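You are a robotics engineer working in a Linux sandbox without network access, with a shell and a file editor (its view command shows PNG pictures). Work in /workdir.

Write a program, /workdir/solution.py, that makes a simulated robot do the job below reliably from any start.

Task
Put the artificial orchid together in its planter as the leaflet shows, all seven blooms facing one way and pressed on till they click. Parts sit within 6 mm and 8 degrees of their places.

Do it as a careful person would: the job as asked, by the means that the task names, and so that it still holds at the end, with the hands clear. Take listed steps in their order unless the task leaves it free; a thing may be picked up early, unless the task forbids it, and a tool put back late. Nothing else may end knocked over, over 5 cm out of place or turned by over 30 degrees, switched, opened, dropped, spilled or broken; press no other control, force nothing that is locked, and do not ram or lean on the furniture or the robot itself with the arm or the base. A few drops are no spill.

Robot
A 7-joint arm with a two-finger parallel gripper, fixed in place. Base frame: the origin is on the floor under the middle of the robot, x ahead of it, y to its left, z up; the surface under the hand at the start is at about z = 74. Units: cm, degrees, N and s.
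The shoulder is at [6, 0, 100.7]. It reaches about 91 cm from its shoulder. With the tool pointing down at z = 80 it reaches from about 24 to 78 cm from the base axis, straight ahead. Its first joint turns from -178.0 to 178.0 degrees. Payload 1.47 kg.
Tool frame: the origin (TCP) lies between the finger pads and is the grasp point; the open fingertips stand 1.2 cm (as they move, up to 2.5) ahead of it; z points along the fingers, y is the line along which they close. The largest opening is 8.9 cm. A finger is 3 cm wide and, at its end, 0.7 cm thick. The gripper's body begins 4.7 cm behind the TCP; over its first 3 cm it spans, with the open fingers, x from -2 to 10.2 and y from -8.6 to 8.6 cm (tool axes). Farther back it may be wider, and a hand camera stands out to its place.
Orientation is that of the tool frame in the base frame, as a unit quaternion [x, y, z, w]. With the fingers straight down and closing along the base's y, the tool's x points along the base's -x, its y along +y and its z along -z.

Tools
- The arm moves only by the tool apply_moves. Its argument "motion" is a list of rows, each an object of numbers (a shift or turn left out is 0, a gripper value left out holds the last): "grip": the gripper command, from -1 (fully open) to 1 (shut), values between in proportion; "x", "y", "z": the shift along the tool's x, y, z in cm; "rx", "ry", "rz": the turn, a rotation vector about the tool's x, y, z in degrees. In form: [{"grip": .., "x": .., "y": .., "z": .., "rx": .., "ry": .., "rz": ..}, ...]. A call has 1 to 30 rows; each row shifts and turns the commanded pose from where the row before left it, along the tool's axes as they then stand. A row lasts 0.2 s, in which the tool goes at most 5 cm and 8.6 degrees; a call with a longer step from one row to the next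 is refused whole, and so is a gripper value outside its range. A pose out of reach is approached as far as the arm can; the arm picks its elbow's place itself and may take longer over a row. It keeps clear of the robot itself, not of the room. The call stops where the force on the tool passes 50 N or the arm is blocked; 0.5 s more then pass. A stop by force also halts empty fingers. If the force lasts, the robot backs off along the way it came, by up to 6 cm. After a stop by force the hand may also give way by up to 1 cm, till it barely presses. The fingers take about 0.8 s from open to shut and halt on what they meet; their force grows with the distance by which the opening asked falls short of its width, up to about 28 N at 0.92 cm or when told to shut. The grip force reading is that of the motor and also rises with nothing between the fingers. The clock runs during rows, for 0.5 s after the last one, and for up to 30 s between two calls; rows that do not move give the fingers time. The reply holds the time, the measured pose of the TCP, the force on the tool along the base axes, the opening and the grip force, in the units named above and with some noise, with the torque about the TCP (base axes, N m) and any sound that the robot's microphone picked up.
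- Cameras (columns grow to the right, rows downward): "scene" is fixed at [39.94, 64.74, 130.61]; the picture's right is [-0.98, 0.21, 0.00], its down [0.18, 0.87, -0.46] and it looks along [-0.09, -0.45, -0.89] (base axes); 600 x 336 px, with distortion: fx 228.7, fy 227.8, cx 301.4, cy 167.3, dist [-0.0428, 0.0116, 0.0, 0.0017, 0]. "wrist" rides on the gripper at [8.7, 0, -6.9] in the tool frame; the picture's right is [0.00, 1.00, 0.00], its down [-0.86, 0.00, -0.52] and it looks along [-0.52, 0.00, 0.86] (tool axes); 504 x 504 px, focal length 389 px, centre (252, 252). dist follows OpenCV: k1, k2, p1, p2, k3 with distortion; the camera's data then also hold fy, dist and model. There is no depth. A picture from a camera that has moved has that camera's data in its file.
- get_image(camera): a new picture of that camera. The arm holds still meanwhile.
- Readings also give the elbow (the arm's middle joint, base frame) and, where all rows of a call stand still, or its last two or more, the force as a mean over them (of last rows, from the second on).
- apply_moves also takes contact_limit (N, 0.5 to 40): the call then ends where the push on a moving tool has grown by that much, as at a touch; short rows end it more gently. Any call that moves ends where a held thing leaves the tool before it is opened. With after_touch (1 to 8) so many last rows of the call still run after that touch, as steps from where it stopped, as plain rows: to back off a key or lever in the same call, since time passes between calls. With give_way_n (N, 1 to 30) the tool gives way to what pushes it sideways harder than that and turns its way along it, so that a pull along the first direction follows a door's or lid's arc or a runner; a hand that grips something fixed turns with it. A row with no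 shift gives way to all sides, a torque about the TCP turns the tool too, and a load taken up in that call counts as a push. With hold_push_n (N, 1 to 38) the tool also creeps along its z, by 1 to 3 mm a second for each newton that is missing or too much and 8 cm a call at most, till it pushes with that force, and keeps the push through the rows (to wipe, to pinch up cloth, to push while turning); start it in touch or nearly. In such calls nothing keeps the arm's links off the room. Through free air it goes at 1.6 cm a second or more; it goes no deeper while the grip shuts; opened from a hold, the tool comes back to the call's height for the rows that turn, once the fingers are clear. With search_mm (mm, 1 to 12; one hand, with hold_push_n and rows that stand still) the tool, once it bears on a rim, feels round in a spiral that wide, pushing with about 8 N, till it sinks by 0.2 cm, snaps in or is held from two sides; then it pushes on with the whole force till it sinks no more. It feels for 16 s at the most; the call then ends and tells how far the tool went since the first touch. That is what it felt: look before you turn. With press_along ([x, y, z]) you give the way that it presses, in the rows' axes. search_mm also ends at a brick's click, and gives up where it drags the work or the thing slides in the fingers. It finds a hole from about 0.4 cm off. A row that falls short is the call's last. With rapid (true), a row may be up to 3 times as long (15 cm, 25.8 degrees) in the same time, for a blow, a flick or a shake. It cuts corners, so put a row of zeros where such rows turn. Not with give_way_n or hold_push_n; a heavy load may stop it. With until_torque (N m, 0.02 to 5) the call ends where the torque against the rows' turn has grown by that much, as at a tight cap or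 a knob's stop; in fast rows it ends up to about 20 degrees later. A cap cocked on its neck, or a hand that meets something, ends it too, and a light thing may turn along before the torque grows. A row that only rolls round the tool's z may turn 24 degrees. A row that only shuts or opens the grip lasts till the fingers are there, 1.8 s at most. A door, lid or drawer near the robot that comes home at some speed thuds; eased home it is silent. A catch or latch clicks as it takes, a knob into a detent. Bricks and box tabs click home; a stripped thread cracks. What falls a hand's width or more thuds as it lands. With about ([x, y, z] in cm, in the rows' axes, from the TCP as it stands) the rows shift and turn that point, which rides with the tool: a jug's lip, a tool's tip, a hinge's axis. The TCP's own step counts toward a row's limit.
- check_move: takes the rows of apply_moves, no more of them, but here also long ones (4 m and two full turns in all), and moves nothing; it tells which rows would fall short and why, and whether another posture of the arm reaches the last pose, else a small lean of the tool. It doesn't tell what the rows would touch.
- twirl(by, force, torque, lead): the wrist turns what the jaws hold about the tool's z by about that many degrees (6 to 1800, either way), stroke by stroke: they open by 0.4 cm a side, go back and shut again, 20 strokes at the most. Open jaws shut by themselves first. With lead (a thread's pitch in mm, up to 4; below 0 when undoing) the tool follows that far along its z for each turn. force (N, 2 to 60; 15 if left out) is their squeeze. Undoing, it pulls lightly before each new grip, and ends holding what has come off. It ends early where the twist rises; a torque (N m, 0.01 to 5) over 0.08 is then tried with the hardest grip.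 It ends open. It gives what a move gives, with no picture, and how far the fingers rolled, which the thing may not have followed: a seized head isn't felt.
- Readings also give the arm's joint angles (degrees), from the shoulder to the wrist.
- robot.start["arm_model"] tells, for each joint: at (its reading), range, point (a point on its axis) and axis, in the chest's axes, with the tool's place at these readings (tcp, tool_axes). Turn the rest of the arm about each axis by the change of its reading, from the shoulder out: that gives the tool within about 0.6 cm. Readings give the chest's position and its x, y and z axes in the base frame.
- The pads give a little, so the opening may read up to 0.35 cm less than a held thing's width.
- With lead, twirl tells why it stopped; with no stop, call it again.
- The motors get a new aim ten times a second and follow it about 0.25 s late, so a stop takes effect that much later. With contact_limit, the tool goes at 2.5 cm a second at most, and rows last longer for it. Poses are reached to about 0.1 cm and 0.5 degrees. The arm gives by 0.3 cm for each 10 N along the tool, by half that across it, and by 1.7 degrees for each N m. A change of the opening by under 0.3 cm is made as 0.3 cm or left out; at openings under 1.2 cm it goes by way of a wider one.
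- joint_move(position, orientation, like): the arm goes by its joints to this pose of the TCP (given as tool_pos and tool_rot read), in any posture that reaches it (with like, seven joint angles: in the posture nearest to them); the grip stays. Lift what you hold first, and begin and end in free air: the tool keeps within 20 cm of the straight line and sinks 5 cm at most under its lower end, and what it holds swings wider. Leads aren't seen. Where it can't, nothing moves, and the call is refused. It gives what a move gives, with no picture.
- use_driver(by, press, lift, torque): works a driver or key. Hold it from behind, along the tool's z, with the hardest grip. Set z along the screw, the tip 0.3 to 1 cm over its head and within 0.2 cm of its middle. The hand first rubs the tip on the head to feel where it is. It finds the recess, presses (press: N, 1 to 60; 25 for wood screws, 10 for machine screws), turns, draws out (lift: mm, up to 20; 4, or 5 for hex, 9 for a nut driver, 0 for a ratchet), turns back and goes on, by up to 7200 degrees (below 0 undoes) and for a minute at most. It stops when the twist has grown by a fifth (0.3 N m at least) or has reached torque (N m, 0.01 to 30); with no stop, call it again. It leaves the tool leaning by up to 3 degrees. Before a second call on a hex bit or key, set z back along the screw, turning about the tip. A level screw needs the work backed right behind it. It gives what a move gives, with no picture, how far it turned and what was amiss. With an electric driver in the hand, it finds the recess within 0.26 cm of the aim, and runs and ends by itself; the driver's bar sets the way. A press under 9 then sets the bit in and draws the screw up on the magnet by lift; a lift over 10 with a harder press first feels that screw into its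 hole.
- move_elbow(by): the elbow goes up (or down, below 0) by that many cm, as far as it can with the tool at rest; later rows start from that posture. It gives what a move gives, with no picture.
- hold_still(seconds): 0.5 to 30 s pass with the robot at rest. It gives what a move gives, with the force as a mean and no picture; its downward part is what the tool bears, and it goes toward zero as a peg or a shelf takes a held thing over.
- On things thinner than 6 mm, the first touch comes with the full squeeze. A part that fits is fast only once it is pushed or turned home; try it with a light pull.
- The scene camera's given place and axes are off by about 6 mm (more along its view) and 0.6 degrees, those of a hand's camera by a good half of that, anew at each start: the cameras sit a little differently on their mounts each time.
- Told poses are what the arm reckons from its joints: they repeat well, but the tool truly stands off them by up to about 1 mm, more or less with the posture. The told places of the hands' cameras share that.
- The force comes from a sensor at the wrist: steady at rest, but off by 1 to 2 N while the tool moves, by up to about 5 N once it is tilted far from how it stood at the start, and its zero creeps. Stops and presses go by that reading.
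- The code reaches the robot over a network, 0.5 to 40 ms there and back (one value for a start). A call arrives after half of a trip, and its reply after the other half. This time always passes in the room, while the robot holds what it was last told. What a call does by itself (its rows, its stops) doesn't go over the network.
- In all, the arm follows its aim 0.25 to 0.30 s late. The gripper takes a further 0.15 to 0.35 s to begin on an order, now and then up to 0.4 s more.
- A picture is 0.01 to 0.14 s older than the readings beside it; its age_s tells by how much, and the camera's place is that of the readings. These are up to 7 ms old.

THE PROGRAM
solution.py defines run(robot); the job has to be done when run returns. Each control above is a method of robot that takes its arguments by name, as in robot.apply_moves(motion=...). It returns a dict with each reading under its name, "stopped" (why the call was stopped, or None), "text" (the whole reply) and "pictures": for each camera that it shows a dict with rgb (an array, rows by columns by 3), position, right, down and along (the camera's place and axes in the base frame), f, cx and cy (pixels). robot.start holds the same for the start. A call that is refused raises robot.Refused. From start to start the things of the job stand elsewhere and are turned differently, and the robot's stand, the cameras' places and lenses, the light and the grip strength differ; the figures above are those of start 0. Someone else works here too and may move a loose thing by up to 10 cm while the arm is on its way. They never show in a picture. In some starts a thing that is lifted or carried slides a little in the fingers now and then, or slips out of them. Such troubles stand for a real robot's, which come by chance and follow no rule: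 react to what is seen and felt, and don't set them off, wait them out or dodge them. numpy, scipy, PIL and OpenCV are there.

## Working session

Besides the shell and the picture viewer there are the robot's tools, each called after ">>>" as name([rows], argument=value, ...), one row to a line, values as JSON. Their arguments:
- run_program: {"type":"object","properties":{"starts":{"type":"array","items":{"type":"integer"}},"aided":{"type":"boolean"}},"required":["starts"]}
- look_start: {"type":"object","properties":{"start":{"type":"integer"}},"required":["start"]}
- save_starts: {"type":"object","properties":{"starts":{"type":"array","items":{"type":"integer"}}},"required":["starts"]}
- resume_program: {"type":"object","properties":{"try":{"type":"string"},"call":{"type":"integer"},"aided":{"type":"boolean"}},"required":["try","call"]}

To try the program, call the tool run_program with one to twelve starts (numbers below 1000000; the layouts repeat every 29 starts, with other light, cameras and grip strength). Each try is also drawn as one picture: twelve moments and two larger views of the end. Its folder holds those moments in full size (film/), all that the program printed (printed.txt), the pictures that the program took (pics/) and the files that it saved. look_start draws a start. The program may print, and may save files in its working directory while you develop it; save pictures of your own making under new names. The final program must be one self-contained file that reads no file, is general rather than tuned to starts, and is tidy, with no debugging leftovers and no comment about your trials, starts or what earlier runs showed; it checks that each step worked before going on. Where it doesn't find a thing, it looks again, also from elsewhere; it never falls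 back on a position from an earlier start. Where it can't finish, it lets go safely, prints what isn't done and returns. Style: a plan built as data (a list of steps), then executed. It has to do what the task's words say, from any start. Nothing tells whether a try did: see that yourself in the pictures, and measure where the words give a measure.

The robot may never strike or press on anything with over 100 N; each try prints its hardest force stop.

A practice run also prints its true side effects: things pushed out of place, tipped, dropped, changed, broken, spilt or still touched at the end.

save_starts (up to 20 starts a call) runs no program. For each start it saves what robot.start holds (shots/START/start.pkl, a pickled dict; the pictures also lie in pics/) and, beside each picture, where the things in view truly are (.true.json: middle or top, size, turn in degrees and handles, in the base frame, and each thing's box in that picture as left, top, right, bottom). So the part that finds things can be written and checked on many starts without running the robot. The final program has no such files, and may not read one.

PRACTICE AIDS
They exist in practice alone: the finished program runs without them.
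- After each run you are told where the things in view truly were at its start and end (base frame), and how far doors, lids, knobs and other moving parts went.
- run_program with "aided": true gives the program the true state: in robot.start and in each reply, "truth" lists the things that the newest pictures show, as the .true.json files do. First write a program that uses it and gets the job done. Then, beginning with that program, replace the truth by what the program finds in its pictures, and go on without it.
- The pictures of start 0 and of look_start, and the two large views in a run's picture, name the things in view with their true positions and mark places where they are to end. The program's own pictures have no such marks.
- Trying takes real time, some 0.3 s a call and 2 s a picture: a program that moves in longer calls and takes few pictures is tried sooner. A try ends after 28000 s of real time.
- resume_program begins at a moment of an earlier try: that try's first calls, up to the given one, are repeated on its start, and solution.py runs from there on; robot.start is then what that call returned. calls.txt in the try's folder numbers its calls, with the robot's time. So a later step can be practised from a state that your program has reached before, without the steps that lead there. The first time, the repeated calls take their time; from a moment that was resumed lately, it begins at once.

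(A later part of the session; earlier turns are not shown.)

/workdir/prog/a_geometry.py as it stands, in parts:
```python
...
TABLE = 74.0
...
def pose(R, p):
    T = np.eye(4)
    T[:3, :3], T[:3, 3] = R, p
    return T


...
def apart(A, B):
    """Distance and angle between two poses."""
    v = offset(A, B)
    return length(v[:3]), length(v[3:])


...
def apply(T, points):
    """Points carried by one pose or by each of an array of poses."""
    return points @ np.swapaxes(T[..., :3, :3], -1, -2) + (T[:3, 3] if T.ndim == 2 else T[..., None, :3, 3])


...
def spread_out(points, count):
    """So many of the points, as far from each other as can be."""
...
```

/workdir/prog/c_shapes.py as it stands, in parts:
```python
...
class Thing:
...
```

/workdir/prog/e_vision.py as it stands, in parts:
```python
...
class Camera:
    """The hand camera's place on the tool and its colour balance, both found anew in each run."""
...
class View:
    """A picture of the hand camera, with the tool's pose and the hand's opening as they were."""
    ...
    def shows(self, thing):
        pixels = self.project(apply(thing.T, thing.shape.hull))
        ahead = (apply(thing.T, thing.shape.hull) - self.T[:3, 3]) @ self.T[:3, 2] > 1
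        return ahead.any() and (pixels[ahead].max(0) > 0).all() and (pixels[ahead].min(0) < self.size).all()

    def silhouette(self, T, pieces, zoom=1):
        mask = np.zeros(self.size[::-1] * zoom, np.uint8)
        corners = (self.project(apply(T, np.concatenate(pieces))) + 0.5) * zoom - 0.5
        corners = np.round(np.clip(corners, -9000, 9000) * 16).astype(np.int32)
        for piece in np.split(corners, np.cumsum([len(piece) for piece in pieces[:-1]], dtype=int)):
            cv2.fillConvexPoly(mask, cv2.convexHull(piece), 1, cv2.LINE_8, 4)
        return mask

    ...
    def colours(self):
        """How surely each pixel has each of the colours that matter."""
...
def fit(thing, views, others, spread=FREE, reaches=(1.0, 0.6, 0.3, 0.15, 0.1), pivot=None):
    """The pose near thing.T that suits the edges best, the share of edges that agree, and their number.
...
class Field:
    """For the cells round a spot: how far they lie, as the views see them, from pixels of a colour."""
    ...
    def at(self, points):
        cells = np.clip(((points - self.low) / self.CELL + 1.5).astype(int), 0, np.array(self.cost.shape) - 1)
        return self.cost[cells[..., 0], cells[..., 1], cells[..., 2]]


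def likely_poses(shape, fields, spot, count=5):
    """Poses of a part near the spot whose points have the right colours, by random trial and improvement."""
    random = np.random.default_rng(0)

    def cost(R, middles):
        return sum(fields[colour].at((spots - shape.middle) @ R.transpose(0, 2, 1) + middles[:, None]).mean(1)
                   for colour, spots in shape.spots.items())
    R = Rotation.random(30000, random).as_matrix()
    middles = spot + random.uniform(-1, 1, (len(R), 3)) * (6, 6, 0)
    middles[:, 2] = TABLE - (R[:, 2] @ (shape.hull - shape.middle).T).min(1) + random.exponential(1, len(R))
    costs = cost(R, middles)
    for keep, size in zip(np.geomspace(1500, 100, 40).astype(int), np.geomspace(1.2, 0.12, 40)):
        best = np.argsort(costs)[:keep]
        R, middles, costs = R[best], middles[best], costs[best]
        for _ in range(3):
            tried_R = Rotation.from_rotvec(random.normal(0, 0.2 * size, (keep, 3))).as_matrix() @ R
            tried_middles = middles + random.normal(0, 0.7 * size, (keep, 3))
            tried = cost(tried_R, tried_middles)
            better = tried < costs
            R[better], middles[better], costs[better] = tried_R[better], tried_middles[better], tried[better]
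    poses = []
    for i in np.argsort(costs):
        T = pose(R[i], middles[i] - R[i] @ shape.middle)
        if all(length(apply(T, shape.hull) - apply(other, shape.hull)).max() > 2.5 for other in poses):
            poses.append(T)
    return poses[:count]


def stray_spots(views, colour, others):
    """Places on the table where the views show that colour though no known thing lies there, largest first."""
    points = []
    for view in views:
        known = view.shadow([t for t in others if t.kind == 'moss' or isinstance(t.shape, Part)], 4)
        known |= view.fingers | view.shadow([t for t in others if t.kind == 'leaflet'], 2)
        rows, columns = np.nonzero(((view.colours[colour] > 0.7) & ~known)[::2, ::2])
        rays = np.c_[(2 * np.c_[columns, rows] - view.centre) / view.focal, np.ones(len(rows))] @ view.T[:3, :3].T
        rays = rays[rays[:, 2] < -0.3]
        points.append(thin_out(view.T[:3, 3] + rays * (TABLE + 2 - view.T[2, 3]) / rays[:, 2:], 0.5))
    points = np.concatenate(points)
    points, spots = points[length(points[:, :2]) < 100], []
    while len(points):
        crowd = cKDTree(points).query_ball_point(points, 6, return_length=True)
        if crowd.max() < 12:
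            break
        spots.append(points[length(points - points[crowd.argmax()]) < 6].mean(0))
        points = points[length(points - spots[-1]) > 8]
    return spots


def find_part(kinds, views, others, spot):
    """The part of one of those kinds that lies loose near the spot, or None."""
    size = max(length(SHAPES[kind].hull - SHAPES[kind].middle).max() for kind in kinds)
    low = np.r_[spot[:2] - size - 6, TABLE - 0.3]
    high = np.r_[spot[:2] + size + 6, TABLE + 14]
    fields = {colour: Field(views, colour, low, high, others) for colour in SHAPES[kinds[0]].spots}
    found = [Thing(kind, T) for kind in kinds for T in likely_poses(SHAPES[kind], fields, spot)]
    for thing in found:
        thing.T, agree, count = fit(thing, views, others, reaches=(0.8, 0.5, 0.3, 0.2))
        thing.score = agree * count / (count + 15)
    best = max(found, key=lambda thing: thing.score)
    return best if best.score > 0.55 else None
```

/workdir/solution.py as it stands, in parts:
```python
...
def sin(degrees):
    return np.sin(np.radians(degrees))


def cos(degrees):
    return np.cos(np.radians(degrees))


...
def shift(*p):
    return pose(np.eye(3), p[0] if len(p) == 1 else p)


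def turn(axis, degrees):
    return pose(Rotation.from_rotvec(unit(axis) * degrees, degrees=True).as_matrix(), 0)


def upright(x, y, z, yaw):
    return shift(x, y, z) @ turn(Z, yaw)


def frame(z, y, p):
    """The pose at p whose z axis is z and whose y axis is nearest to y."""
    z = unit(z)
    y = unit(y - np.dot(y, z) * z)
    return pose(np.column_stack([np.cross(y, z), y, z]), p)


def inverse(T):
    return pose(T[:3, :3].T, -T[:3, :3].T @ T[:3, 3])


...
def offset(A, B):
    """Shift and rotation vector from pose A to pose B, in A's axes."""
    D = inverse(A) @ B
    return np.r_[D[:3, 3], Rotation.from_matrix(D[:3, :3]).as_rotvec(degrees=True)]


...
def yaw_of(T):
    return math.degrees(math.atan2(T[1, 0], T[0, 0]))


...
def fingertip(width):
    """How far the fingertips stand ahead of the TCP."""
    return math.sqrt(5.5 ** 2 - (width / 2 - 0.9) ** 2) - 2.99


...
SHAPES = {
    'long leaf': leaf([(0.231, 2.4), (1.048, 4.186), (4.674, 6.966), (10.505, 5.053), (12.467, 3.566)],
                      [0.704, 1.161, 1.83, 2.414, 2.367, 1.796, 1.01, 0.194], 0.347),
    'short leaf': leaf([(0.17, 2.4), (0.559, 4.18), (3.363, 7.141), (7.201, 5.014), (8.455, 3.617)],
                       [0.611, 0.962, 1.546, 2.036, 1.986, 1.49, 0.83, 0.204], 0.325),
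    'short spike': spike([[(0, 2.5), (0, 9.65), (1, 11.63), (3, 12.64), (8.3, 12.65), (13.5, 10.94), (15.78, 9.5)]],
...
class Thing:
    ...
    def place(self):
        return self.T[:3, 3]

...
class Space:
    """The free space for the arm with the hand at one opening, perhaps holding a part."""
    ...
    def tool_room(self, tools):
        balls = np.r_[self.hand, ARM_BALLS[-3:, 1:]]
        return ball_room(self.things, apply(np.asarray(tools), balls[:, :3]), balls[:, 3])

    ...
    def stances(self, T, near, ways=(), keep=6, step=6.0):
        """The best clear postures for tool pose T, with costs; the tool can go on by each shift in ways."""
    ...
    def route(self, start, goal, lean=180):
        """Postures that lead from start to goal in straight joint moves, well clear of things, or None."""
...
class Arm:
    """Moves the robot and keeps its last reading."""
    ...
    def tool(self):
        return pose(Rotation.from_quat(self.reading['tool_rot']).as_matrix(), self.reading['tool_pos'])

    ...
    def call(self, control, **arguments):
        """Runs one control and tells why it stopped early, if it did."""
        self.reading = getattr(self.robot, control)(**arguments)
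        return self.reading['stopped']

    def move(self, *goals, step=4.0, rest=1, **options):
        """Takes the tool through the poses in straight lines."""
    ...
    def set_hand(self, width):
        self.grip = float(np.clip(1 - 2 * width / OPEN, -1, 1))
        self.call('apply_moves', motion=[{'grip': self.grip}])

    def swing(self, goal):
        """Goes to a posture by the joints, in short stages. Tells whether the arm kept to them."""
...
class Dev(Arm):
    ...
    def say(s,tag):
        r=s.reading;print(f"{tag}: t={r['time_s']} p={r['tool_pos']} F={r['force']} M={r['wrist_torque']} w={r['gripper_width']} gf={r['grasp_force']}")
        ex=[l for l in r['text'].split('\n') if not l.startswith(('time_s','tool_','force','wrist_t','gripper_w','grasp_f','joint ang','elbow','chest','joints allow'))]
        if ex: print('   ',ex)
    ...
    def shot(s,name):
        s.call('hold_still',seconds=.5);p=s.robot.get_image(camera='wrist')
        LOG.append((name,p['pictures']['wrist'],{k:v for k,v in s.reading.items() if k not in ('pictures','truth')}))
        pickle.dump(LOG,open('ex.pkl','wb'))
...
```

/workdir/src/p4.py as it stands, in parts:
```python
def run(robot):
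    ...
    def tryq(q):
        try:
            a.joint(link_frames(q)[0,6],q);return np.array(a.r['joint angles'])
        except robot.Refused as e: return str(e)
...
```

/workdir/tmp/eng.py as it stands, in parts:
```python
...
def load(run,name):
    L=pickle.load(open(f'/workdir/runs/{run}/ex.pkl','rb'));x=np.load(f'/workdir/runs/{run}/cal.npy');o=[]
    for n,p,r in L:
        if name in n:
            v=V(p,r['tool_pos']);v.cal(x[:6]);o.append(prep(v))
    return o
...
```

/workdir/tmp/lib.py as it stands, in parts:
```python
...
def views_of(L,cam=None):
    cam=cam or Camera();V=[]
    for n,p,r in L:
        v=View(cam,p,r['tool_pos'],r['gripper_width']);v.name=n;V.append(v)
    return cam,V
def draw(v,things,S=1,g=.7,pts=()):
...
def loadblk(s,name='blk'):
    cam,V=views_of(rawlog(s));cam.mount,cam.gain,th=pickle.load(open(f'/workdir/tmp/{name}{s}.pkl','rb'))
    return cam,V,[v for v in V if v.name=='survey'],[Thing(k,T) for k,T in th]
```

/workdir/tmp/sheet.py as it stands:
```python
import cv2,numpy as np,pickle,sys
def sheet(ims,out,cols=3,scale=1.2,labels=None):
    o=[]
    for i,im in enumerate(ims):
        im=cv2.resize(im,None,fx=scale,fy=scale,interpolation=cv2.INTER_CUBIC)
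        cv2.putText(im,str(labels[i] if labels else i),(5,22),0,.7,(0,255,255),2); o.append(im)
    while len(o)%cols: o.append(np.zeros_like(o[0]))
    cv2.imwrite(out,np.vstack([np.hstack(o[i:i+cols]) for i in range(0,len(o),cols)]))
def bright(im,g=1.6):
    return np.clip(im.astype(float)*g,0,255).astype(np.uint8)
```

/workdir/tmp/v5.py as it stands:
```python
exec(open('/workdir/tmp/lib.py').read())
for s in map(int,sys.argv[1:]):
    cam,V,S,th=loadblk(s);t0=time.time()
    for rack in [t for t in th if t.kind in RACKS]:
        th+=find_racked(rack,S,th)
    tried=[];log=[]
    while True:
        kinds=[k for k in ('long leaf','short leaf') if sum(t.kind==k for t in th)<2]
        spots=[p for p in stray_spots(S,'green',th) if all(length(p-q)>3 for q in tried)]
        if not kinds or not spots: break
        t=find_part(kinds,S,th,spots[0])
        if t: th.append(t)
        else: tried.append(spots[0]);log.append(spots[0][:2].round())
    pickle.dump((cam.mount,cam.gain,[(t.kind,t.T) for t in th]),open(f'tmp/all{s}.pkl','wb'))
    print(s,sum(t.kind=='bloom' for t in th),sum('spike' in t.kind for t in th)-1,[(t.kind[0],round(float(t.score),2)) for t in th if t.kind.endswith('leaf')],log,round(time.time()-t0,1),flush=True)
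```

View /workdir/tmp/a.png

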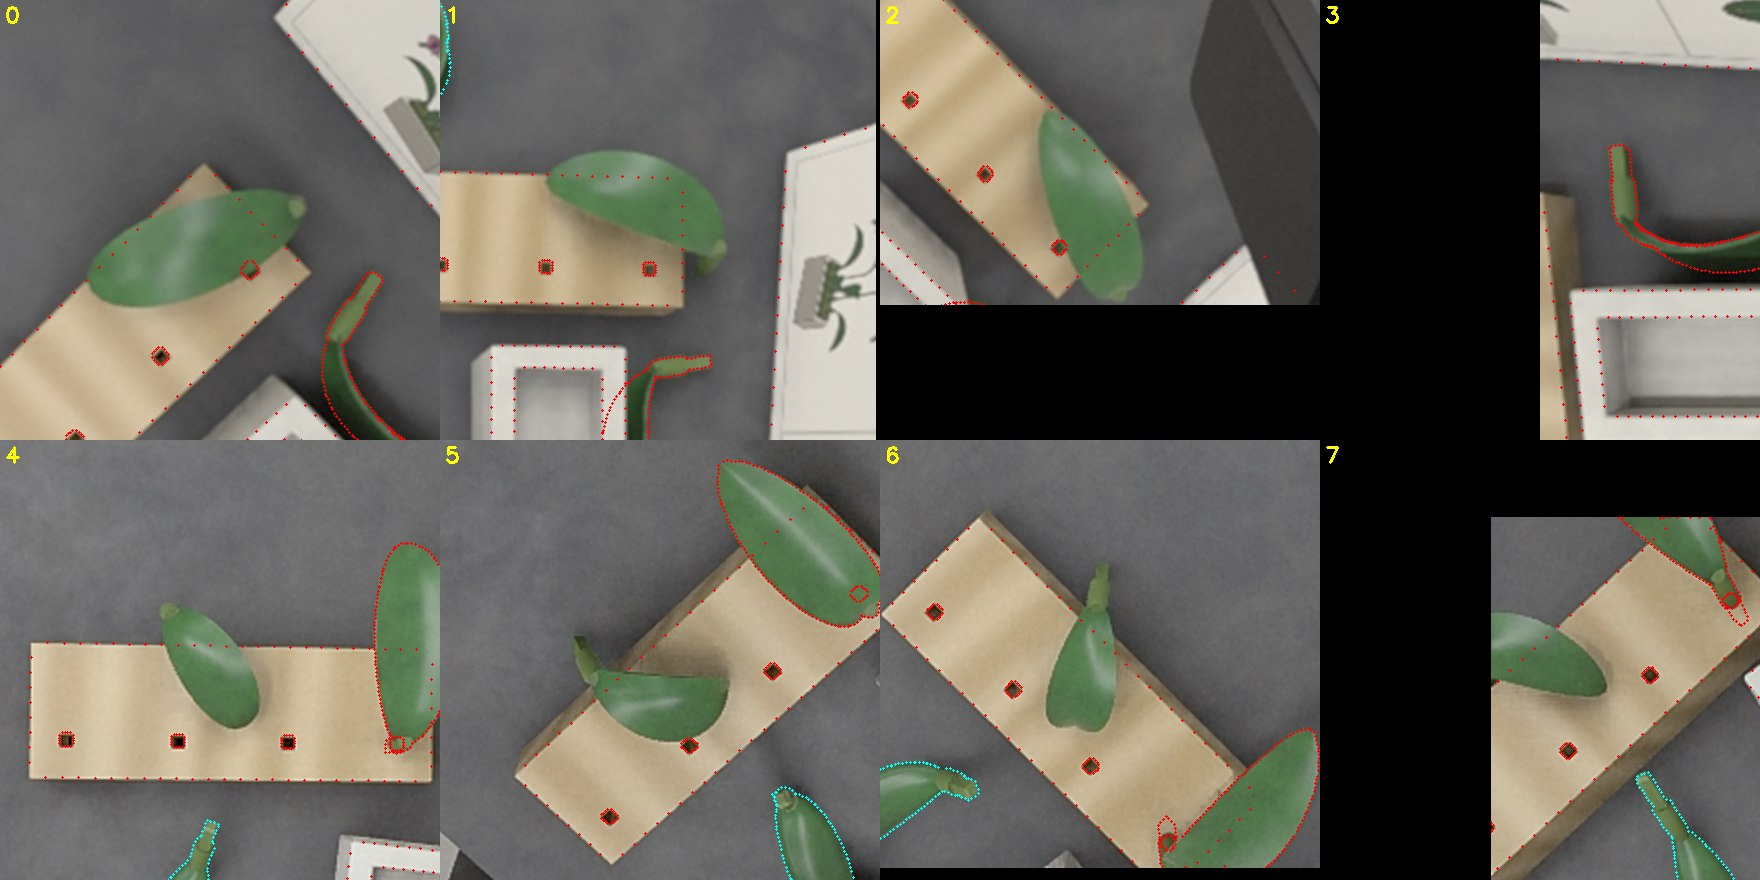

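```bash
cd /workdir && cat > tmp/v7.py <<'E'
exec(open('/workdir/tmp/lib.py').read())
for s,p in ((32,(38,68)),(34,(47,23))):
    cam,V,S,th=loadblk(s,'all')
    spot=stray_spots(S,'green',th)[0]
    kind='long leaf' if s==32 else 'short leaf'
    size=9
    F={'green':Field(S,'green',np.r_[spot[:2]-size-6,TABLE-.3],np.r_[spot[:2]+size+6,TABLE+14],th)}
    P=likely_poses(SHAPES[kind],F,spot,30)
    for T in P[:14]:
        t=Thing(kind,T);c=F['green'].at(apply(T,t.shape.spots['green'])).mean()
        cov=sum(((v.colours['green']-.5)*v.silhouette(T,t.shape.pieces)).sum() for v in S if v.shows(t))
        T2,ag,n=fit(t,S,th,reaches=(.8,.5,.3,.2))
        print(T[:3,3].round(1),T[2,:3].round(2),round(c,3),round(cov),round(ag,2),n,T2[:3,3].round(1),T2[2,:3].round(2))
    print()
E
python tmp/v7.py
```

```text
[33.8 65.  83.1] [-0.37 -0.08 -0.92] 0.036 2417 0.29 264 [33.  64.2 83.8] [-0.23 -0.17 -0.96]
[35.7 65.1 84.7] [-0.58 -0.17 -0.79] 0.041 2104 0.23 362 [34.9 64.5 86.3] [-0.48 -0.16 -0.86]
[35.6 65.3 84.6] [-0.66 -0.11 -0.74] 0.043 1651 0.18 297 [35.1 64.6 86. ] [-0.61 -0.16 -0.78]
[32.4 65.  80.7] [-0.1  -0.01 -1.  ] 0.043 2554 0.38 177 [31.6 65.4 80.3] [-0.    0.07 -1.  ]
[38.1 66.3 84.7] [-0.65  0.16 -0.74] 0.053 2797 0.26 265 [38.4 66.2 85.3] [-0.56  0.18 -0.81]
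[40.  66.1 74.2] [0.99 0.12 0.1 ] 0.054 1622 0.28 301 [40.  66.8 72.4] [0.98 0.08 0.2 ]

[47.1 22.4 82.6] [-0.74 -0.15 -0.66] 0.047 404 0.2 343 [47.3 23.  83.8] [-0.81 -0.13 -0.57]
[47.9 21.8 82. ] [-0.45 -0.22 -0.87] 0.048 -486 0.29 240 [48.3 21.8 82.3] [-0.46 -0.24 -0.86]
[46.6 22.8 81.5] [-0.41  0.11 -0.91] 0.054 -1054 0.23 173 [47.2 23.4 82.7] [-0.35  0.09 -0.93]
[46.6 22.9 81.6] [-0.43  0.11 -0.9 ] 0.055 -769 0.1 182 [46.8 23.1 81.9] [-0.46  0.11 -0.88]
[47.7 22.2 81.9] [-0.45 -0.31 -0.84] 0.057 -264 0.51 219 [47.9 21.9 83.1] [-0.42 -0.25 -0.87]
[46.8 22.  81.7] [-0.48 -0.03 -0.88] 0.059 -414 0.06 113 [46.6 21.7 81.1] [-0.55 -0.   -0.84]
```

```bash
cd /workdir && python - <<'E'
s=open('prog/e_vision.py').read()
a=s.index('def likely_poses');b=s.index('def stray_spots')
s=s[:a]+'''def likely_poses(shape, fields, spot, up):
    """Two poses of a part near the spot, with about that side up, at which its points have the right colours."""
    random = np.random.default_rng(0)
    corners = spread_out(shape.hull, 12) - shape.middle

    def cost(R, middles):
        hover = np.abs(middles[:, 2] + (R[:, 2] @ corners.T).min(1) - TABLE)
        return 0.01 * hover + 0.5 * np.maximum(0, 0.55 - R[:, 2] @ up) + sum(
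            fields[colour].at((spots - shape.middle) @ R.transpose(0, 2, 1) + middles[:, None]).mean(1)
            for colour, spots in shape.spots.items())
    R = Rotation.random(36000, random).as_matrix()
    R = R[R[:, 2] @ up > 0.55]
    middles = spot + random.uniform(-1, 1, (len(R), 3)) * (6, 6, 0)
    middles[:, 2] = TABLE - (R[:, 2] @ corners.T).min(1) + random.exponential(1, len(R))
    costs = cost(R, middles)
    for keep, size in zip(np.geomspace(400, 40, 30).astype(int), np.geomspace(1.2, 0.12, 30)):
        best = np.argsort(costs)[:keep]
        R, middles, costs = R[best], middles[best], costs[best]
        for _ in range(4):
            tried_R = Rotation.from_rotvec(random.normal(0, 0.2 * size, (keep, 3))).as_matrix() @ R
            tried_middles = middles + random.normal(0, 0.7 * size, (keep, 3))
            tried = cost(tried_R, tried_middles)
            better = tried < costs
            R[better], middles[better], costs[better] = tried_R[better], tried_middles[better], tried[better]
    poses = [pose(R[i], middles[i] - R[i] @ shape.middle) for i in np.argsort(costs)]
    return poses[:1] + [T for T in poses if apart(T, poses[0])[1] > 25][:1]


'''+s[b:]
a=s.index('    found = [Thing(kind, T) for kind in kinds')
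s=s[:a]+'''    found = [Thing(kind, T) for kind in kinds for up in (X, Y, Z, -X, -Y, -Z)
             for T in likely_poses(SHAPES[kind], fields, spot, up)]
    for keep, reaches in ((4, (0.8, 0.4)), (1, (0.8, 0.5, 0.3, 0.2))):
        for thing in found:
            thing.T, agree, count = fit(thing, views, others, reaches=reaches)
            thing.score = agree * count / (count + 15)
        found = sorted(found, key=lambda thing: -thing.score)[:keep]
    return found[0] if found[0].score > 0.55 else None
'''
open('prog/e_vision.py','w').write(s)
E
(python tmp/v5.py $(seq 29 43) > tmp/o1 & python tmp/v5.py $(seq 44 57) > tmp/o2; wait); cat tmp/o1 tmp/o2
```

```text
29 7 2 [('l', 0.94), ('s', 0.85), ('s', 0.8), ('l', 0.9)] [] 12.3
30 7 2 [('s', 0.93), ('l', 0.96), ('l', 0.94), ('s', 0.87)] [] 3.4
31 7 2 [('l', 0.95), ('l', 0.94), ('s', 0.86), ('s', 0.89)] [] 9.4
32 7 2 [('l', 0.93), ('l', 0.86), ('s', 0.8), ('s', 0.87)] [] 12.9
33 7 2 [('l', 0.91), ('s', 0.93), ('s', 0.9), ('l', 0.89)] [] 12.4
34 7 2 [('l', 0.94), ('s', 0.83), ('s', 0.94), ('l', 0.82)] [] 14.9
35 7 2 [('l', 0.95), ('l', 0.95), ('s', 0.91), ('s', 0.87)] [] 14.5
36 7 2 [('l', 0.95), ('s', 0.89), ('s', 0.84), ('l', 0.9)] [] 15.5
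37 7 2 [('l', 0.83), ('s', 0.88), ('l', 0.91), ('s', 0.89)] [] 22.5
38 7 2 [('l', 0.93), ('l', 0.94), ('s', 0.82), ('s', 0.86)] [] 20.0
39 7 2 [('l', 0.89), ('s', 0.92), ('s', 0.95), ('l', 0.92)] [] 17.3
40 7 2 [('l', 0.92), ('l', 0.94), ('s', 0.77), ('s', 0.88)] [] 10.0
41 7 2 [('s', 0.88), ('l', 0.85), ('l', 0.92), ('s', 0.8)] [] 13.6
42 7 2 [('l', 0.95), ('s', 0.83), ('s', 0.83), ('l', 0.89)] [] 15.4
43 7 2 [('l', 0.95), ('s', 0.91), ('s', 0.91), ('l', 0.94)] [] 13.1
44 7 2 [('l', 0.95), ('l', 0.9), ('s', 0.91), ('s', 0.89)] [] 9.7
45 7 2 [('l', 0.95), ('l', 0.95), ('s', 0.92), ('s', 0.91)] [] 14.4
46 7 2 [('s', 0.9), ('l', 0.91), ('s', 0.85), ('l', 0.93)] [] 17.8
47 7 2 [('s', 0.86), ('l', 0.93), ('l', 0.89), ('s', 0.85)] [] 16.5
48 7 2 [('s', 0.92), ('l', 0.93), ('s', 0.88), ('l', 0.9)] [] 11.0
49 7 2 [('l', 0.91), ('s', 0.92), ('l', 0.93), ('s', 0.87)] [] 16.9
50 7 2 [('l', 0.93), ('l', 0.91), ('s', 0.89), ('s', 0.86)] [] 20.9
51 7 2 [('l', 0.93), ('l', 0.95), ('s', 0.84), ('s', 0.86)] [] 19.8
52 7 2 [('l', 0.91), ('s', 0.89), ('s', 0.91), ('l', 0.89)] [] 20.7
53 7 2 [('s', 0.91), ('s', 0.88), ('l', 0.93), ('l', 0.93)] [] 23.8
54 7 2 [('l', 0.95), ('s', 0.91), ('l', 0.91), ('s', 0.9)] [] 16.2
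55 7 2 [('l', 0.96), ('s', 0.91), ('s', 0.92), ('l', 0.93)] [] 18.1
56 7 2 [('l', 0.88), ('l', 0.91), ('s', 0.87), ('s', 0.89)] [] 16.3
57 7 2 [('s', 0.95), ('l', 0.95), ('s', 0.82), ('l', 0.93)] [] 11.8
```

```bash
cd /workdir && cat src/p4.py | head -40; cat > src/dev3.py <<'E'
import pickle, time
LOG = []
def lifted(T,h): return shift(0,0,h)@T
def tipgrasp(z,y,p,w): return frame(z,y,p)@shift(0,0,-fingertip(w))
class Dev(Arm):
    held=None
    def __init__(s,robot,file):
        Arm.__init__(s,robot);s.camera=Camera()
        d=pickle.load(open(file,'rb'))
        s.camera.mount,s.camera.gain=d[:2];s.things=[Thing(k,T) for k,T in d[2]]
        if not any(t.kind=='room' for t in s.things): s.things.append(Thing('room',np.eye(4)))
        if len(d)>3:
            s.grip=d[3]
            if d[4] is not None: s.held=s.things[d[4]];s.G=d[5]
    def save(s,name):
        pickle.dump((s.camera.mount,s.camera.gain,[(t.kind,t.T) for t in s.things],s.grip,s.things.index(s.held) if s.held else None,getattr(s,'G',None)),open(name+'.pkl','wb'))
        print('saved',name,s.reading['time_s'])
    def the(s,kind): return [t for t in s.things if t.kind==kind]
    def say(s,tag):
        r=s.reading;print(f"{tag}: t={r['time_s']} p={r['tool_pos']} F={r['force']} M={r['wrist_torque']} w={r['gripper_width']}",
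            [l[:150] for l in r['text'].split('\n') if not l.startswith(('time_s','tool_','force','wrist_t','gripper_w','grasp_f','joint ang','elbow','chest','joints allow','mean force'))] or '')
    def space(s):
        return Space([t for t in s.things if t is not s.held],s.width,apply(s.G,s.held.shape.skin) if s.held else None)
    def go(s,Ts,ways=()):
        Ts=[Ts] if isinstance(Ts,np.ndarray) and Ts.ndim==2 else Ts
        sp=s.space();opts=[]
        for i,T in enumerate(Ts):
            if sp.tool_room([T])[0]<.3: continue
            q,c=sp.stances(T,s.joints,ways,keep=2);opts+=[(cc,i,qq) for cc,qq in zip(c,q)]
        opts.sort(key=lambda o:o[0])
        for c,i,q in opts[:5]:
            path=sp.route(s.joints,q)
            if path and all(s.swing(p) for p in path): return i
        print('go failed',len(opts),[sp.tool_room([T]) for T in Ts]);raise Trouble
    def snap(s,name=''):
        s.call('hold_still',seconds=.5);p=s.robot.get_image(camera='wrist')['pictures']['wrist']
        v=View(s.camera,p,s.reading['tool_pos'],s.width)
        if s.held: s.held.T=v.tool@s.G
        LOG.append([name,p,{k:x for k,x in s.reading.items() if k not in ('pictures','truth')},None]);s.note()
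        return v
    def note(s):
        LOG[-1][3]=(s.camera.mount,s.camera.gain,[(t.kind,t.T) for t in s.things]);pickle.dump(LOG,open('ex.pkl','wb'))
    def refit(s,t,views,spread=(.3,.3,.3,3,3,3),reaches=(.6,.3,.15,.1),pivot=None):
        T,ag,n=fit(t,views,s.things,spread,reaches,pivot);print('   fit',t.kind,(T[:3,3]-t.place).round(2),offset(t.T,T)[3:].round(1),round(ag,2),n);t.T=T;s.note();return ag
    def inhand(s,v,spread=(.3,.05,.3,2,10,2)):
        s.refit(s.held,[v],spread,pivot=v.tool@shift(0,0,fingertip(s.width)-1));s.G=inverse(v.tool)@s.held.T
    def take(s,t):
        s.set_hand(0);s.held=t;s.G=inverse(s.tool)@t.T;s.say('shut')
    def drop(s,w):
        s.held.T=s.tool@s.G;s.held=None;s.set_hand(w)
    def exact(s,T,step=1.):
        s.move(T,step=step);s.move(T,step=.3)
    def look(s,p,dist,az,tilt,name=''):
        Ts=[frame(-d,X+.01*Y,p+dist*d)@turn(Z,r)@inverse(MOUNT) for d in [np.array([sin(tilt)*cos(az),sin(tilt)*sin(az),cos(tilt)])] for r in range(0,360,30)]
        s.go(Ts);return s.snap(name)
E
cat > src/r1.py <<'E'
def run(robot):
    a=Dev(robot,'/workdir/tmp/all35.pkl')
    a.move(lifted(a.tool,12),rest=0)
    moss,=a.the('moss');pl,=a.the('planter')
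    a.set_hand(7.4)
    Gs=[tipgrasp(-Z,y,-1.2*Z,5.6) for y in (Y,-Y)]
    i=a.go([lifted(moss.T@G,8) for G in Gs],[-8*Z])
    v=a.snap('pre');a.refit(moss,[v],(.3,.3,.05,.1,.1,2))
    a.exact(moss.T@Gs[i],2);a.take(moss);a.move(lifted(a.tool,9),step=2)
    v=a.snap('moss held');a.inhand(v)
    Ts=[upright(*pl.place[:2],82.43,yaw_of(pl.T)+f) for f in (0,180)]
    i=a.go([lifted(T@inverse(a.G),6) for T in Ts],[-6*Z])
    v=a.snap('over');a.inhand(v);a.refit(pl,[v],(.2,.2,.05,.1,.1,1))
    T=upright(*pl.place[:2],82.43,yaw_of(pl.T)+180*i)@inverse(a.G)
    a.exact(lifted(T,3));a.move(lifted(T,-.5),step=1,contact_limit=6);a.say('seated')
    a.drop(7.4);a.move(lifted(a.tool,8));v=a.snap('moss in');a.refit(moss,[v])
    a.save('s_moss')
    leaf=[t for t in a.the('long leaf') if t.T[2,2]>.9][0]
    G=tipgrasp(-Z,Y,[5.7,0,5.3],4.8)
    a.go(lifted(leaf.T@G,6),[-6*Z]);v=a.snap('pre');a.refit(leaf,[v])
    a.exact(leaf.T@G,2);a.take(leaf);v=a.snap('shut');a.inhand(v)
    a.move(lifted(a.tool,5),step=1);v=a.snap('lifted');a.inhand(v)
    S=[moss.T@T for T in SOCKETS['long leaf']]
    i=a.go([lifted(T@inverse(a.G),5) for T in S],[-5*Z])
    for h in (2.9,2.6):
        v=a.snap('over');a.inhand(v);a.refit(moss,[v],(.2,.2,.1,.2,.2,1))
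        a.exact(lifted(moss.T@SOCKETS['long leaf'][i]@inverse(a.G),h))
    v=a.snap('over');a.inhand(v);a.refit(moss,[v],(.2,.2,.1,.2,.2,1))
    S=moss.T@SOCKETS['long leaf'][i]
    print('rel',offset(S,leaf.T).round(2));a.save('s_leafover')
    for k in range(3):
        stop=a.move(S@inverse(a.G),step=.3,contact_limit=(2,4,8)[k]);a.say('down');v=a.snap('down');a.inhand(v);print('rel',offset(S,leaf.T).round(2))
E
cat > tmp/sh2.py <<'E'
exec(open('/workdir/tmp/lib.py').read())
run=sorted(glob.glob('/workdir/runs/%s*'%sys.argv[1]))[-1]
L=pickle.load(open(run+'/ex.pkl','rb'))
cols=int(sys.argv[2]);sel=eval(sys.argv[3]) if len(sys.argv)>3 else range(len(L));plain=len(sys.argv)>4
ims=[];names=[]
for i in sel:
    n,p,r,(m,g,th)=L[i];cam=Camera();cam.mount,cam.gain=m,g
    v=View(cam,p,r['tool_pos'],r['gripper_width'])
    ims.append(draw(v,[] if plain else [Thing(k,T) for k,T in th if k!='leaflet'],1 if cols>2 else 2));names.append(f'{i} {n}')
sheet(ims,'/workdir/tmp/a.png',cols,min(1.2,3.6/cols) if cols>2 else .9,names)
E
cat prog/*.py src/dev3.py src/r1.py > solution.py
```

```text
def run(robot):
    a=Dev(robot);rng=np.random.default_rng(2);log=[];pics=[];cart=[]
    a.shift([0,0,10],4)
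    def ok(Q):
        F=link_frames(Q);P=np.concatenate([F[:,3:,:3,3],F[:,6:,:3,3]-10*F[:,6:,:3,2],F[:,6:,:3,3]-22*F[:,6:,:3,2],F[:,6:,:3,3]-8*F[:,6:,:3,2]+9*F[:,6:,:3,0]],1)
        return F[:,6,2,2].max()<.05 and P[...,2].min()>108 and P[-1,3,2]<128 and np.hypot(P[...,0]+10,P[...,1]-17).min()>18 and np.hypot(P[:,1:,0]-6,P[:,1:,1]).min()>20 and P[...,0].max()<80 and P[:,1:,0].min()>10 and (Q>LIMITS[:,0]+4).all() and (Q<LIMITS[:,1]-4).all() and Q[:,5].max()<160
    def tryq(q):
        try:
            a.joint(link_frames(q)[0,6],q);return np.array(a.r['joint angles'])
        except robot.Refused as e: return str(e)
    for k in range(150):
        q0=np.array(a.r['joint angles'])
        for j in range(3000):
            q=q0+rng.uniform(-35,35,7)
            if ok(q0+np.linspace(.5,1,4)[:,None]*(q-q0)): break
        else: print('stuck');break
        res=tryq(q);log.append((q0,q,res))
        if isinstance(res,str) or np.abs(res-q).max()>12: print(k,np.round(q0),np.round(q),res)
        if isinstance(res,str):
            for f in (1,.5,.25):
                res=tryq(q0+(q-q0)*f);print('   retry',f,res)
                if not isinstance(res,str): break
        if k%6==5:
            d=unit(rng.normal(size=3))*8;d[2]=abs(d[2]);qa=a.r['joint angles'];a.shift(d,4,1);qb=a.r['joint angles'];a.shift([0,0,0],5);qc=a.r['joint angles'];a.shift(-d,4,1)
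            cart.append((qa,d,qb,qc,a.r['joint angles']))
    pickle.dump((log,cart),open('j.pkl','wb'))
```

>>> run_program(starts=[35], aided=true)

```text
start 35: the program ran to its end; ended at 59 s after 55 calls; force stops 0; side effects: orchid leaf2 is still touched; picture: runs/022_start35/film.png
truly, at the start (base frame, cm): stone planter middle [47.6, 7.5, 77.5], turned 62.0 degrees; moss block middle [32.8, 9.2, 76.0], turned -97.0 degrees; long leaf middle [67.8, 32.7, 75.3], turned -12.0 degrees; long leaf middle [47.7, 34.2, 78.7], turned 81.0 degrees; short leaf middle [28.3, 43.3, 75.2], turned 104.0 degrees; short leaf middle [31.3, 19.9, 75.2], turned -152.0 degrees; short flower spike middle [50.1, -19.2, 82.7], turned -101.0 degrees; tall flower spike middle [55.7, -19.9, 86.7], turned -101.0 degrees; orchid bloom middle [38.8, -11.5, 78.5], turned -90.0 degrees; orchid bloom middle [38.8, -18.3, 78.5], turned -90.0 degrees; orchid bloom middle [38.9, -25.1, 78.5], turned -90.0 degrees; orchid bloom middle [38.9, -31.9, 78.5], turned -90.0 degrees; orchid bloom middle [32.0, -14.9, 78.5], turned -90.0 degrees; orchid bloom middle [32.1, -21.7, 78.5], turned -90.0 degrees; orchid bloom middle [32.1, -28.5, 78.5], turned -90.0 degrees; bloom peg block middle [35.3, -21.7, 75.9], turned -90.0 degrees
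truly, at the end (base frame, cm): stone planter middle [47.6, 7.5, 77.5], turned 62.0 degrees; moss block middle [47.6, 7.6, 80.4], turned -117.0 degrees; long leaf middle [67.8, 32.7, 75.3], turned -12.0 degrees; long leaf middle [53.4, 18.7, 84.3], turned 63.0 degrees; short leaf middle [28.3, 43.3, 75.2], turned 104.0 degrees; short leaf middle [31.3, 19.9, 75.2], turned -152.0 degrees; short flower spike middle [50.1, -19.2, 82.7], turned -101.0 degrees; tall flower spike middle [55.7, -19.9, 86.7], turned -101.0 degrees; orchid bloom middle [38.8, -11.5, 78.5], turned -90.0 degrees; orchid bloom middle [38.8, -18.3, 78.5], turned -90.0 degrees; orchid bloom middle [38.9, -25.1, 78.5], turned -90.0 degrees; orchid bloom middle [38.9, -31.9, 78.5], turned -90.0 degrees; orchid bloom middle [32.0, -14.9, 78.5], turned -90.0 degrees; orchid bloom middle [32.1, -21.7, 78.5], turned -90.0 degrees; orchid bloom middle [32.1, -28.5, 78.5], turned -90.0 degrees; leaf block middle [43.4, 30.7, 75.5], turned -99.0 degrees
   fit moss [0.11 0.05 0.06] [-0.  -0.  -0.1] 0.91 192
shut: t=12.5 p=[32.92, 9.28, 79.03] F=[-0.4, 0.1, 0.4] M=[-0.25, 0.02, -0.09] w=5.59 
   fit moss [ 0.07 -0.1   0.22] [-0.1  0.1  0.3] 1.0 144
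   fit moss [ 0. -0. -0.] [ 0.1 -0.  -0. ] 1.0 160
   fit planter [ 0.02 -0.1   0.  ] [ 0.  -0.   0.1] 0.9 10
seated: t=25.6 p=[47.66, 7.67, 83.43] F=[0.4, -0.2, -5.2] M=[-0.04, -0.04, -0.05] w=5.59 ["stopped in row 5: the force on the tool changed by as much as was asked; the commanded pose now lies on the row's line, as far along as the tool got"]
   fit moss [ 0.03 -0.01  0.01] [-0.1  0.3  0.1] 1.0 192
saved s_moss 29.1
   fit long leaf [ 0.04 -0.25  0.19] [ 0.3  0.7 -0.1] 0.95 205
shut: t=36.1 p=[47.89, 34.14, 84.77] F=[0.0, 0.1, 0.0] M=[-0.02, 0.0, 0.0] w=4.99 
   fit long leaf [ 0.02  0.04 -0.04] [ 0.3 -0.4 -0.7] 0.88 181
   fit long leaf [-0.01  0.03 -0.06] [ 0.2 -0.4 -0. ] 0.93 186
   fit long leaf [-0.   -0.01  0.01] [0. 0. 0.] 0.86 181
   fit moss [ 0.01 -0.01 -0.01] [0. 0. 0.] 1.0 33
   fit long leaf [ 0.    0.   -0.02] [-0.  -0.1  0. ] 0.85 188
   fit moss [-0.01  0.02 -0.01] [-0.  0.  0.] 1.0 27
   fit long leaf [-0.    0.   -0.01] [ 0. -0. -0.] 0.83 185
   fit moss [ 0.02 -0.02 -0.01] [ 0.  0. -0.] 1.0 24
rel [ 0.09  0.03  2.55 -0.12 -0.05 -0.14]
saved s_leafover 51.5
down: t=54.2 p=[53.31, 18.6, 90.35] F=[0.0, 0.2, -0.1] M=[0.05, -0.01, -0.01] w=4.99 
   fit long leaf [-0.   -0.01 -0.  ] [0.  0.1 0.1] 0.8 177
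rel [-0.02 -0.01  0.08  0.29  0.15  0.43]
down: t=56.2 p=[53.27, 18.58, 90.33] F=[-0.7, 2.1, 0.9] M=[0.13, 0.02, -0.07] w=4.99 
   fit long leaf [0.   0.01 0.01] [-0. -0. -0.] 0.77 171
rel [-0.08 -0.02  0.06 -0.28  0.01 -0.2 ]
down: t=58.3 p=[53.28, 18.6, 90.31] F=[-0.5, 1.3, 2.2] M=[0.04, 0.05, -0.05] w=4.99 
   fit long leaf [-0.   -0.    0.01] [-0.   0.1 -0. ] 0.79 173
rel [-0.07 -0.02  0.07 -0.41  0.24 -0.21]
```

```bash
cd /workdir && python tmp/sh2.py 022 4 "[0,1,3,4,5,7,9,12]"
```

```text
(no output)
```

View /workdir/tmp/a.png

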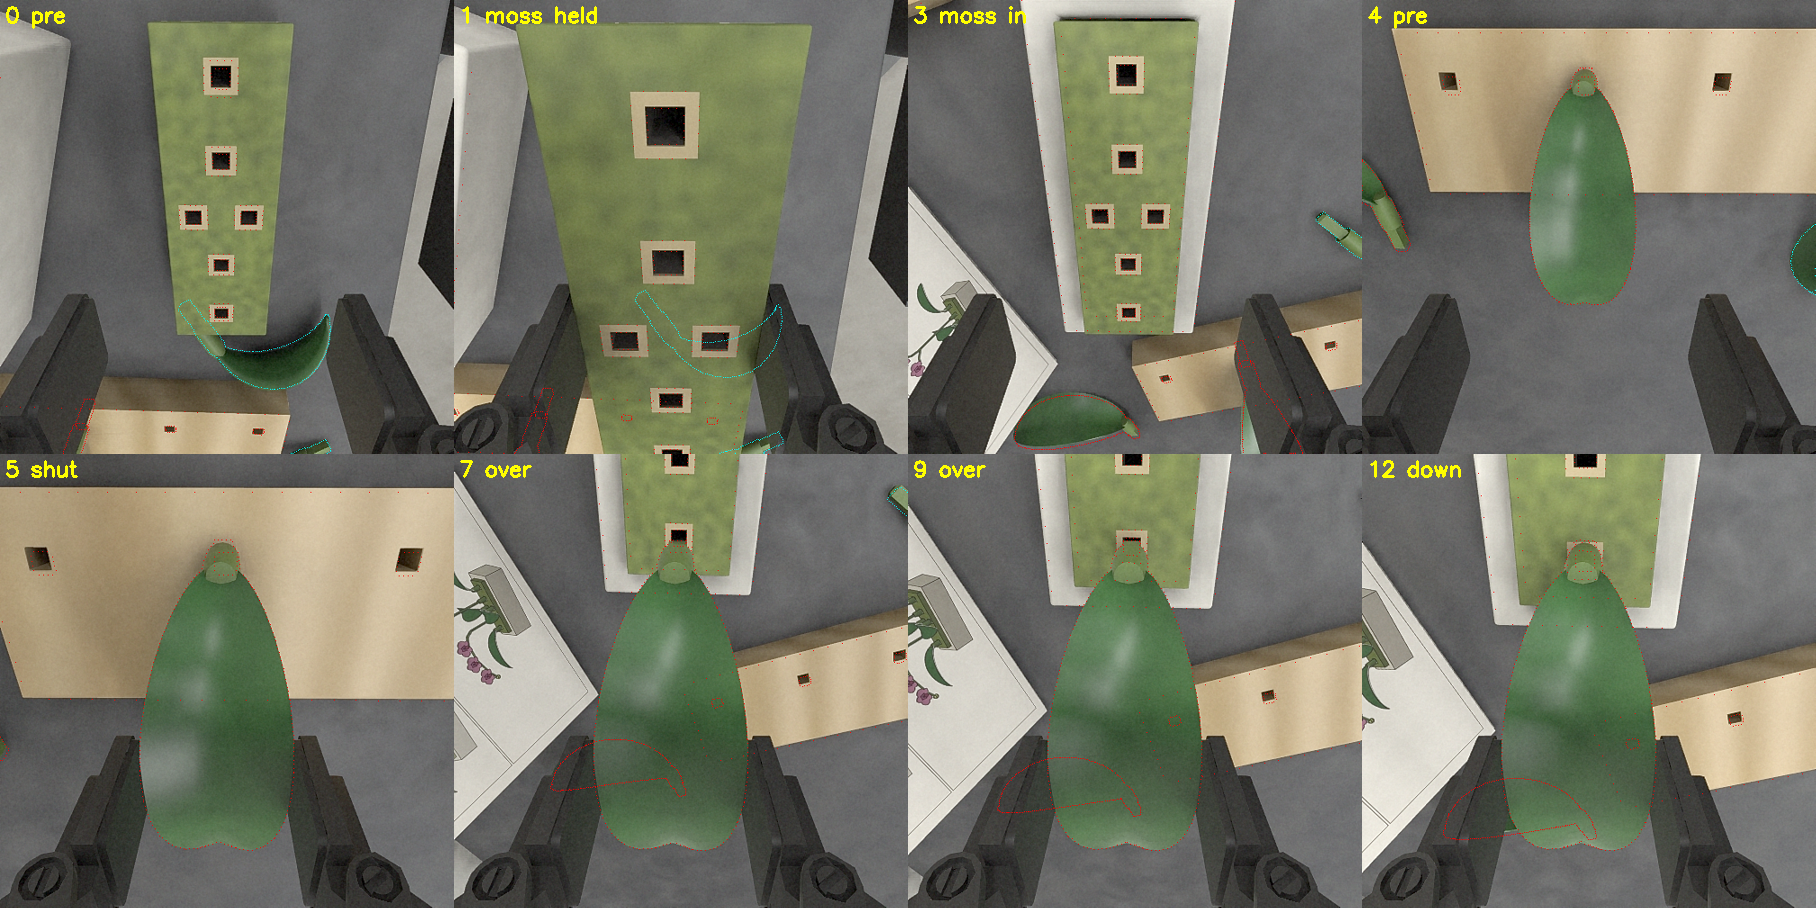

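```bash
cd /workdir && cat > src/r2.py <<'E'
def insert(a,moss,sock,limits=(2,)):
    for h in (2.9,2.6):
        v=a.snap('over');a.inhand(v);a.refit(moss,[v],(.2,.2,.1,.2,.2,1))
        a.exact(lifted(moss.T@sock@inverse(a.G),h))
    S=moss.T@sock
    for f in limits:
        stop=a.move(lifted(S,-.1)@inverse(a.G),step=.3,contact_limit=f);a.say('down');v=a.snap('down');a.inhand(v);print('rel',offset(S,a.held.T).round(2))
def run(robot):
    a=Dev(robot,'/workdir/runs/022_start35/s_leafover.pkl');moss,=a.the('moss');leaf=a.held
    a.drop(6.5);v=a.snap('released');a.refit(leaf,[v]);a.move(lifted(a.tool,6))
    sp,=a.the('short spike');a.set_hand(3)
    Gs=[tipgrasp(-Z,y,[.5,0,9.],.56) for y in (Y,-Y)]
    i=a.go([lifted(sp.T@G,7) for G in Gs[:1]],[-7*Z]);v=a.snap('pre');a.refit(sp,[v])
    a.exact(sp.T@Gs[i],2);v=a.snap('at');a.refit(sp,[v]);a.take(sp);v=a.snap('shut');a.inhand(v)
    a.move(lifted(a.tool,5),step=1);a.say('lifted');v=a.snap('lifted');a.inhand(v)
    i=a.go([lifted(moss.T@T@inverse(a.G),6) for T in SOCKETS['spike']],[-6*Z]);print('socket',i)
    insert(a,moss,SOCKETS['spike'][i],(2,5))
    a.drop(3);v=a.snap('released');a.refit(sp,[v]);a.move(lifted(a.tool,7));v=a.snap('up');a.refit(sp,[v])
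    print('rel',offset(moss.T@SOCKETS['spike'][i],sp.T).round(2));a.save('s_spike')
    b=a.the('bloom')[0]
    G=tipgrasp(-Z,Y,[-.85,0,.6],1.4)
    a.go(lifted(b.T@G,6),[-6*Z]);v=a.snap('pre');a.refit(b,[v])
    a.exact(b.T@G,2);v=a.snap('at');a.refit(b,[v]);a.take(b);v=a.snap('shut');a.inhand(v)
    a.move(lifted(a.tool,4),step=1);a.say('lifted');v=a.snap('lifted');a.inhand(v)
    seat=shift(sp.shape.seats[0])@turn(Z,90)
    a.go(lifted(sp.T@seat@inverse(a.G),4),[-4*Z])
    for h in (2,1.2):
        v=a.snap('over');a.inhand(v);a.refit(sp,[v],(.2,.2,.1,1,1,1))
        a.exact(lifted(sp.T@seat@inverse(a.G),h))
    v=a.snap('over');a.save('s_bloomover')
    S=sp.T@seat
    for f in (2,4,8,12):
        stop=a.move(lifted(S,-.3)@inverse(a.G),step=.2,contact_limit=f);a.say('down');v=a.snap('down');a.inhand(v);print('rel',offset(S,a.held.T).round(2))
        if 'click' in a.reading['text']: break
E
cat prog/*.py src/dev3.py src/r2.py > solution.py
```

```text
(no output)
```

>>> resume_program(try="022_start35", call=55, aided=true)

```text
start 35: the program ran to its end; ended at 139 s after 83 calls; force stops 0; side effects: orchid bloom5 is still touched; picture: runs/023_start35/film.png
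truly, at the start (base frame, cm): stone planter middle [47.6, 7.5, 77.5], turned 62.0 degrees; moss block middle [32.8, 9.2, 76.0], turned -97.0 degrees; long leaf middle [67.8, 32.7, 75.3], turned -12.0 degrees; long leaf middle [47.7, 34.2, 78.7], turned 81.0 degrees; short leaf middle [28.3, 43.3, 75.2], turned 104.0 degrees; short leaf middle [31.3, 19.9, 75.2], turned -152.0 degrees; short flower spike middle [50.1, -19.2, 82.7], turned -101.0 degrees; tall flower spike middle [55.7, -19.9, 86.7], turned -101.0 degrees; orchid bloom middle [38.8, -11.5, 78.5], turned -90.0 degrees; orchid bloom middle [38.8, -18.3, 78.5], turned -90.0 degrees; orchid bloom middle [38.9, -25.1, 78.5], turned -90.0 degrees; orchid bloom middle [38.9, -31.9, 78.5], turned -90.0 degrees; orchid bloom middle [32.0, -14.9, 78.5], turned -90.0 degrees; orchid bloom middle [32.1, -21.7, 78.5], turned -90.0 degrees; orchid bloom middle [32.1, -28.5, 78.5], turned -90.0 degrees; bloom peg block middle [35.3, -21.7, 75.9], turned -90.0 degrees
truly, at the end (base frame, cm): stone planter middle [47.6, 7.5, 77.5], turned 62.0 degrees; moss block middle [47.6, 7.5, 80.4], turned -117.0 degrees; long leaf middle [67.8, 32.7, 75.3], turned -12.0 degrees; long leaf middle [53.4, 18.8, 84.2], turned 63.0 degrees; short leaf middle [28.3, 43.3, 75.2], turned 104.0 degrees; short leaf middle [31.3, 19.9, 75.2], turned -152.0 degrees; short flower spike middle [52.7, 17.3, 88.2], turned -118.0 degrees; tall flower spike middle [56.1, -20.0, 86.7], turned -100.0 degrees; orchid bloom middle [38.8, -11.4, 78.5], turned -90.0 degrees; orchid bloom middle [38.8, -18.2, 78.5], turned -90.0 degrees; orchid bloom middle [38.8, -25.0, 78.5], turned -90.0 degrees; orchid bloom middle [38.9, -31.8, 78.5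], turned -90.0 degrees; orchid bloom middle [50.5, 13.3, 97.4], turned -116.0 degrees; orchid bloom middle [32.0, -21.7, 78.5], turned -90.0 degrees; orchid bloom middle [32.1, -28.5, 78.5], turned -90.0 degrees; leaflet middle [72.5, 1.7, 87.3], turned -93.0 degrees
35
   fit moss [-0.    0.01  0.01] [-0. -0.  0.] 1.0 118
down: t=93.1 p=[49.19, 10.63, 94.17] F=[-0.2, 0.1, 0.7] M=[0.03, -0.02, -0.01] w=0.6 ["stopped in row 10: the force on the tool changed by as much as was asked; the commanded pose now lies on the row's line, as far along as the tool got"]
   fit short spike [-0.01 -0.   -0.01] [0. 0. 0.] 0.26 23
rel [-0.03  0.03  0.05  0.36  0.14  0.21]
down: t=95.2 p=[49.18, 10.62, 94.17] F=[-0.9, 0.1, 2.8] M=[-0.04, 0.05, -0.01] w=0.6 
   fit short spike [-0.01  0.   -0.01] [ 0.1  0.  -0. ] 0.24 21
rel [-0.   -0.    0.04  0.13 -0.1   0.2 ]
   fit short spike [ 0.04  0.01 -0.04] [-0.4 -0.1 -0.3] 0.58 36
   fit short spike [-0.03 -0.09  0.09] [0.1 1.8 0.2] 0.75 106
rel [-0.07 -0.03  0.09 -0.13  1.58  0.08]
saved s_spike 100.7
   fit bloom [-0.02  0.04  0.25] [-0.3  1.3 -0. ] 0.67 106
   fit bloom [-0.03 -0.02  0.05] [ 0.3 -0.1  0.2] 0.55 83
shut: t=112.9 p=[33.05, -14.85, 80.45] F=[-0.1, -0.2, 0.3] M=[0.0, -0.02, -0.01] w=1.43 
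   fit bloom [ 0.06  0.07 -0.02] [ 1.1  0.7 -2.5] 0.45 47
lifted: t=115.6 p=[33.01, -14.9, 84.54] F=[-0.1, -0.1, 0.0] M=[0.01, -0.01, -0.01] w=1.43 
   fit bloom [ 0.01 -0.    0.01] [ 0.2 -0.1 -0.2] 0.57 46
   fit bloom [-0.01  0.   -0.01] [0.1 0.4 0. ] 0.97 37
   fit short spike [ 0.04  0.18 -0.08] [ 0.1 -0.5 -0.1] 0.9 297
   fit bloom [-0.    0.   -0.01] [-0.1  0.3 -0.1] 0.97 37
   fit short spike [-0.01  0.02 -0.02] [ 0.  -0.1 -0.1] 0.89 258
saved s_bloomover 128.6
down: t=130.8 p=[51.48, 12.77, 99.36] F=[0.0, 0.1, 0.7] M=[0.03, -0.02, -0.01] w=1.43 ["stopped in row 8: the force on the tool changed by as much as was asked; the commanded pose now lies on the row's line, as far along as the tool got"]
   fit bloom [-0.03  0.03 -0.02] [-0.4 -0.6 -0.2] 0.97 35
rel [-0.06 -0.02  0.13 -0.12 -0.65 -0.19]
down: t=133.2 p=[51.41, 12.9, 99.33] F=[0.1, 0.0, 1.4] M=[0.01, 0.04, -0.01] w=1.43 ["stopped in row 4: the force on the tool changed by as much as was asked; the commanded pose now lies on the row's line, as far along as the tool got"]
   fit bloom [-0.01  0.02 -0.  ] [-0.3 -0.6 -0.1] 0.94 32
rel [ 0.04 -0.13  0.1  -0.7  -0.56 -0.28]
down: t=135.5 p=[51.46, 12.95, 99.32] F=[0.3, 1.3, 7.3] M=[0.12, 0.07, -0.03] w=1.43 
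   fit bloom [ 0.01 -0.01  0.  ] [-0.1 -0.1  0. ] 0.79 29
rel [-0.04 -0.19  0.06 -0.32  0.08  0.3 ]
down: t=137.8 p=[51.46, 12.88, 99.32] F=[1.1, 2.4, 12.6] M=[0.18, 0.1, -0.03] w=1.43 
   fit bloom [ 0.05 -0.03  0.01] [0.1 1.2 0. ] 0.78 32
rel [-0.11 -0.09  0.08 -0.07  1.36 -0.11]
```

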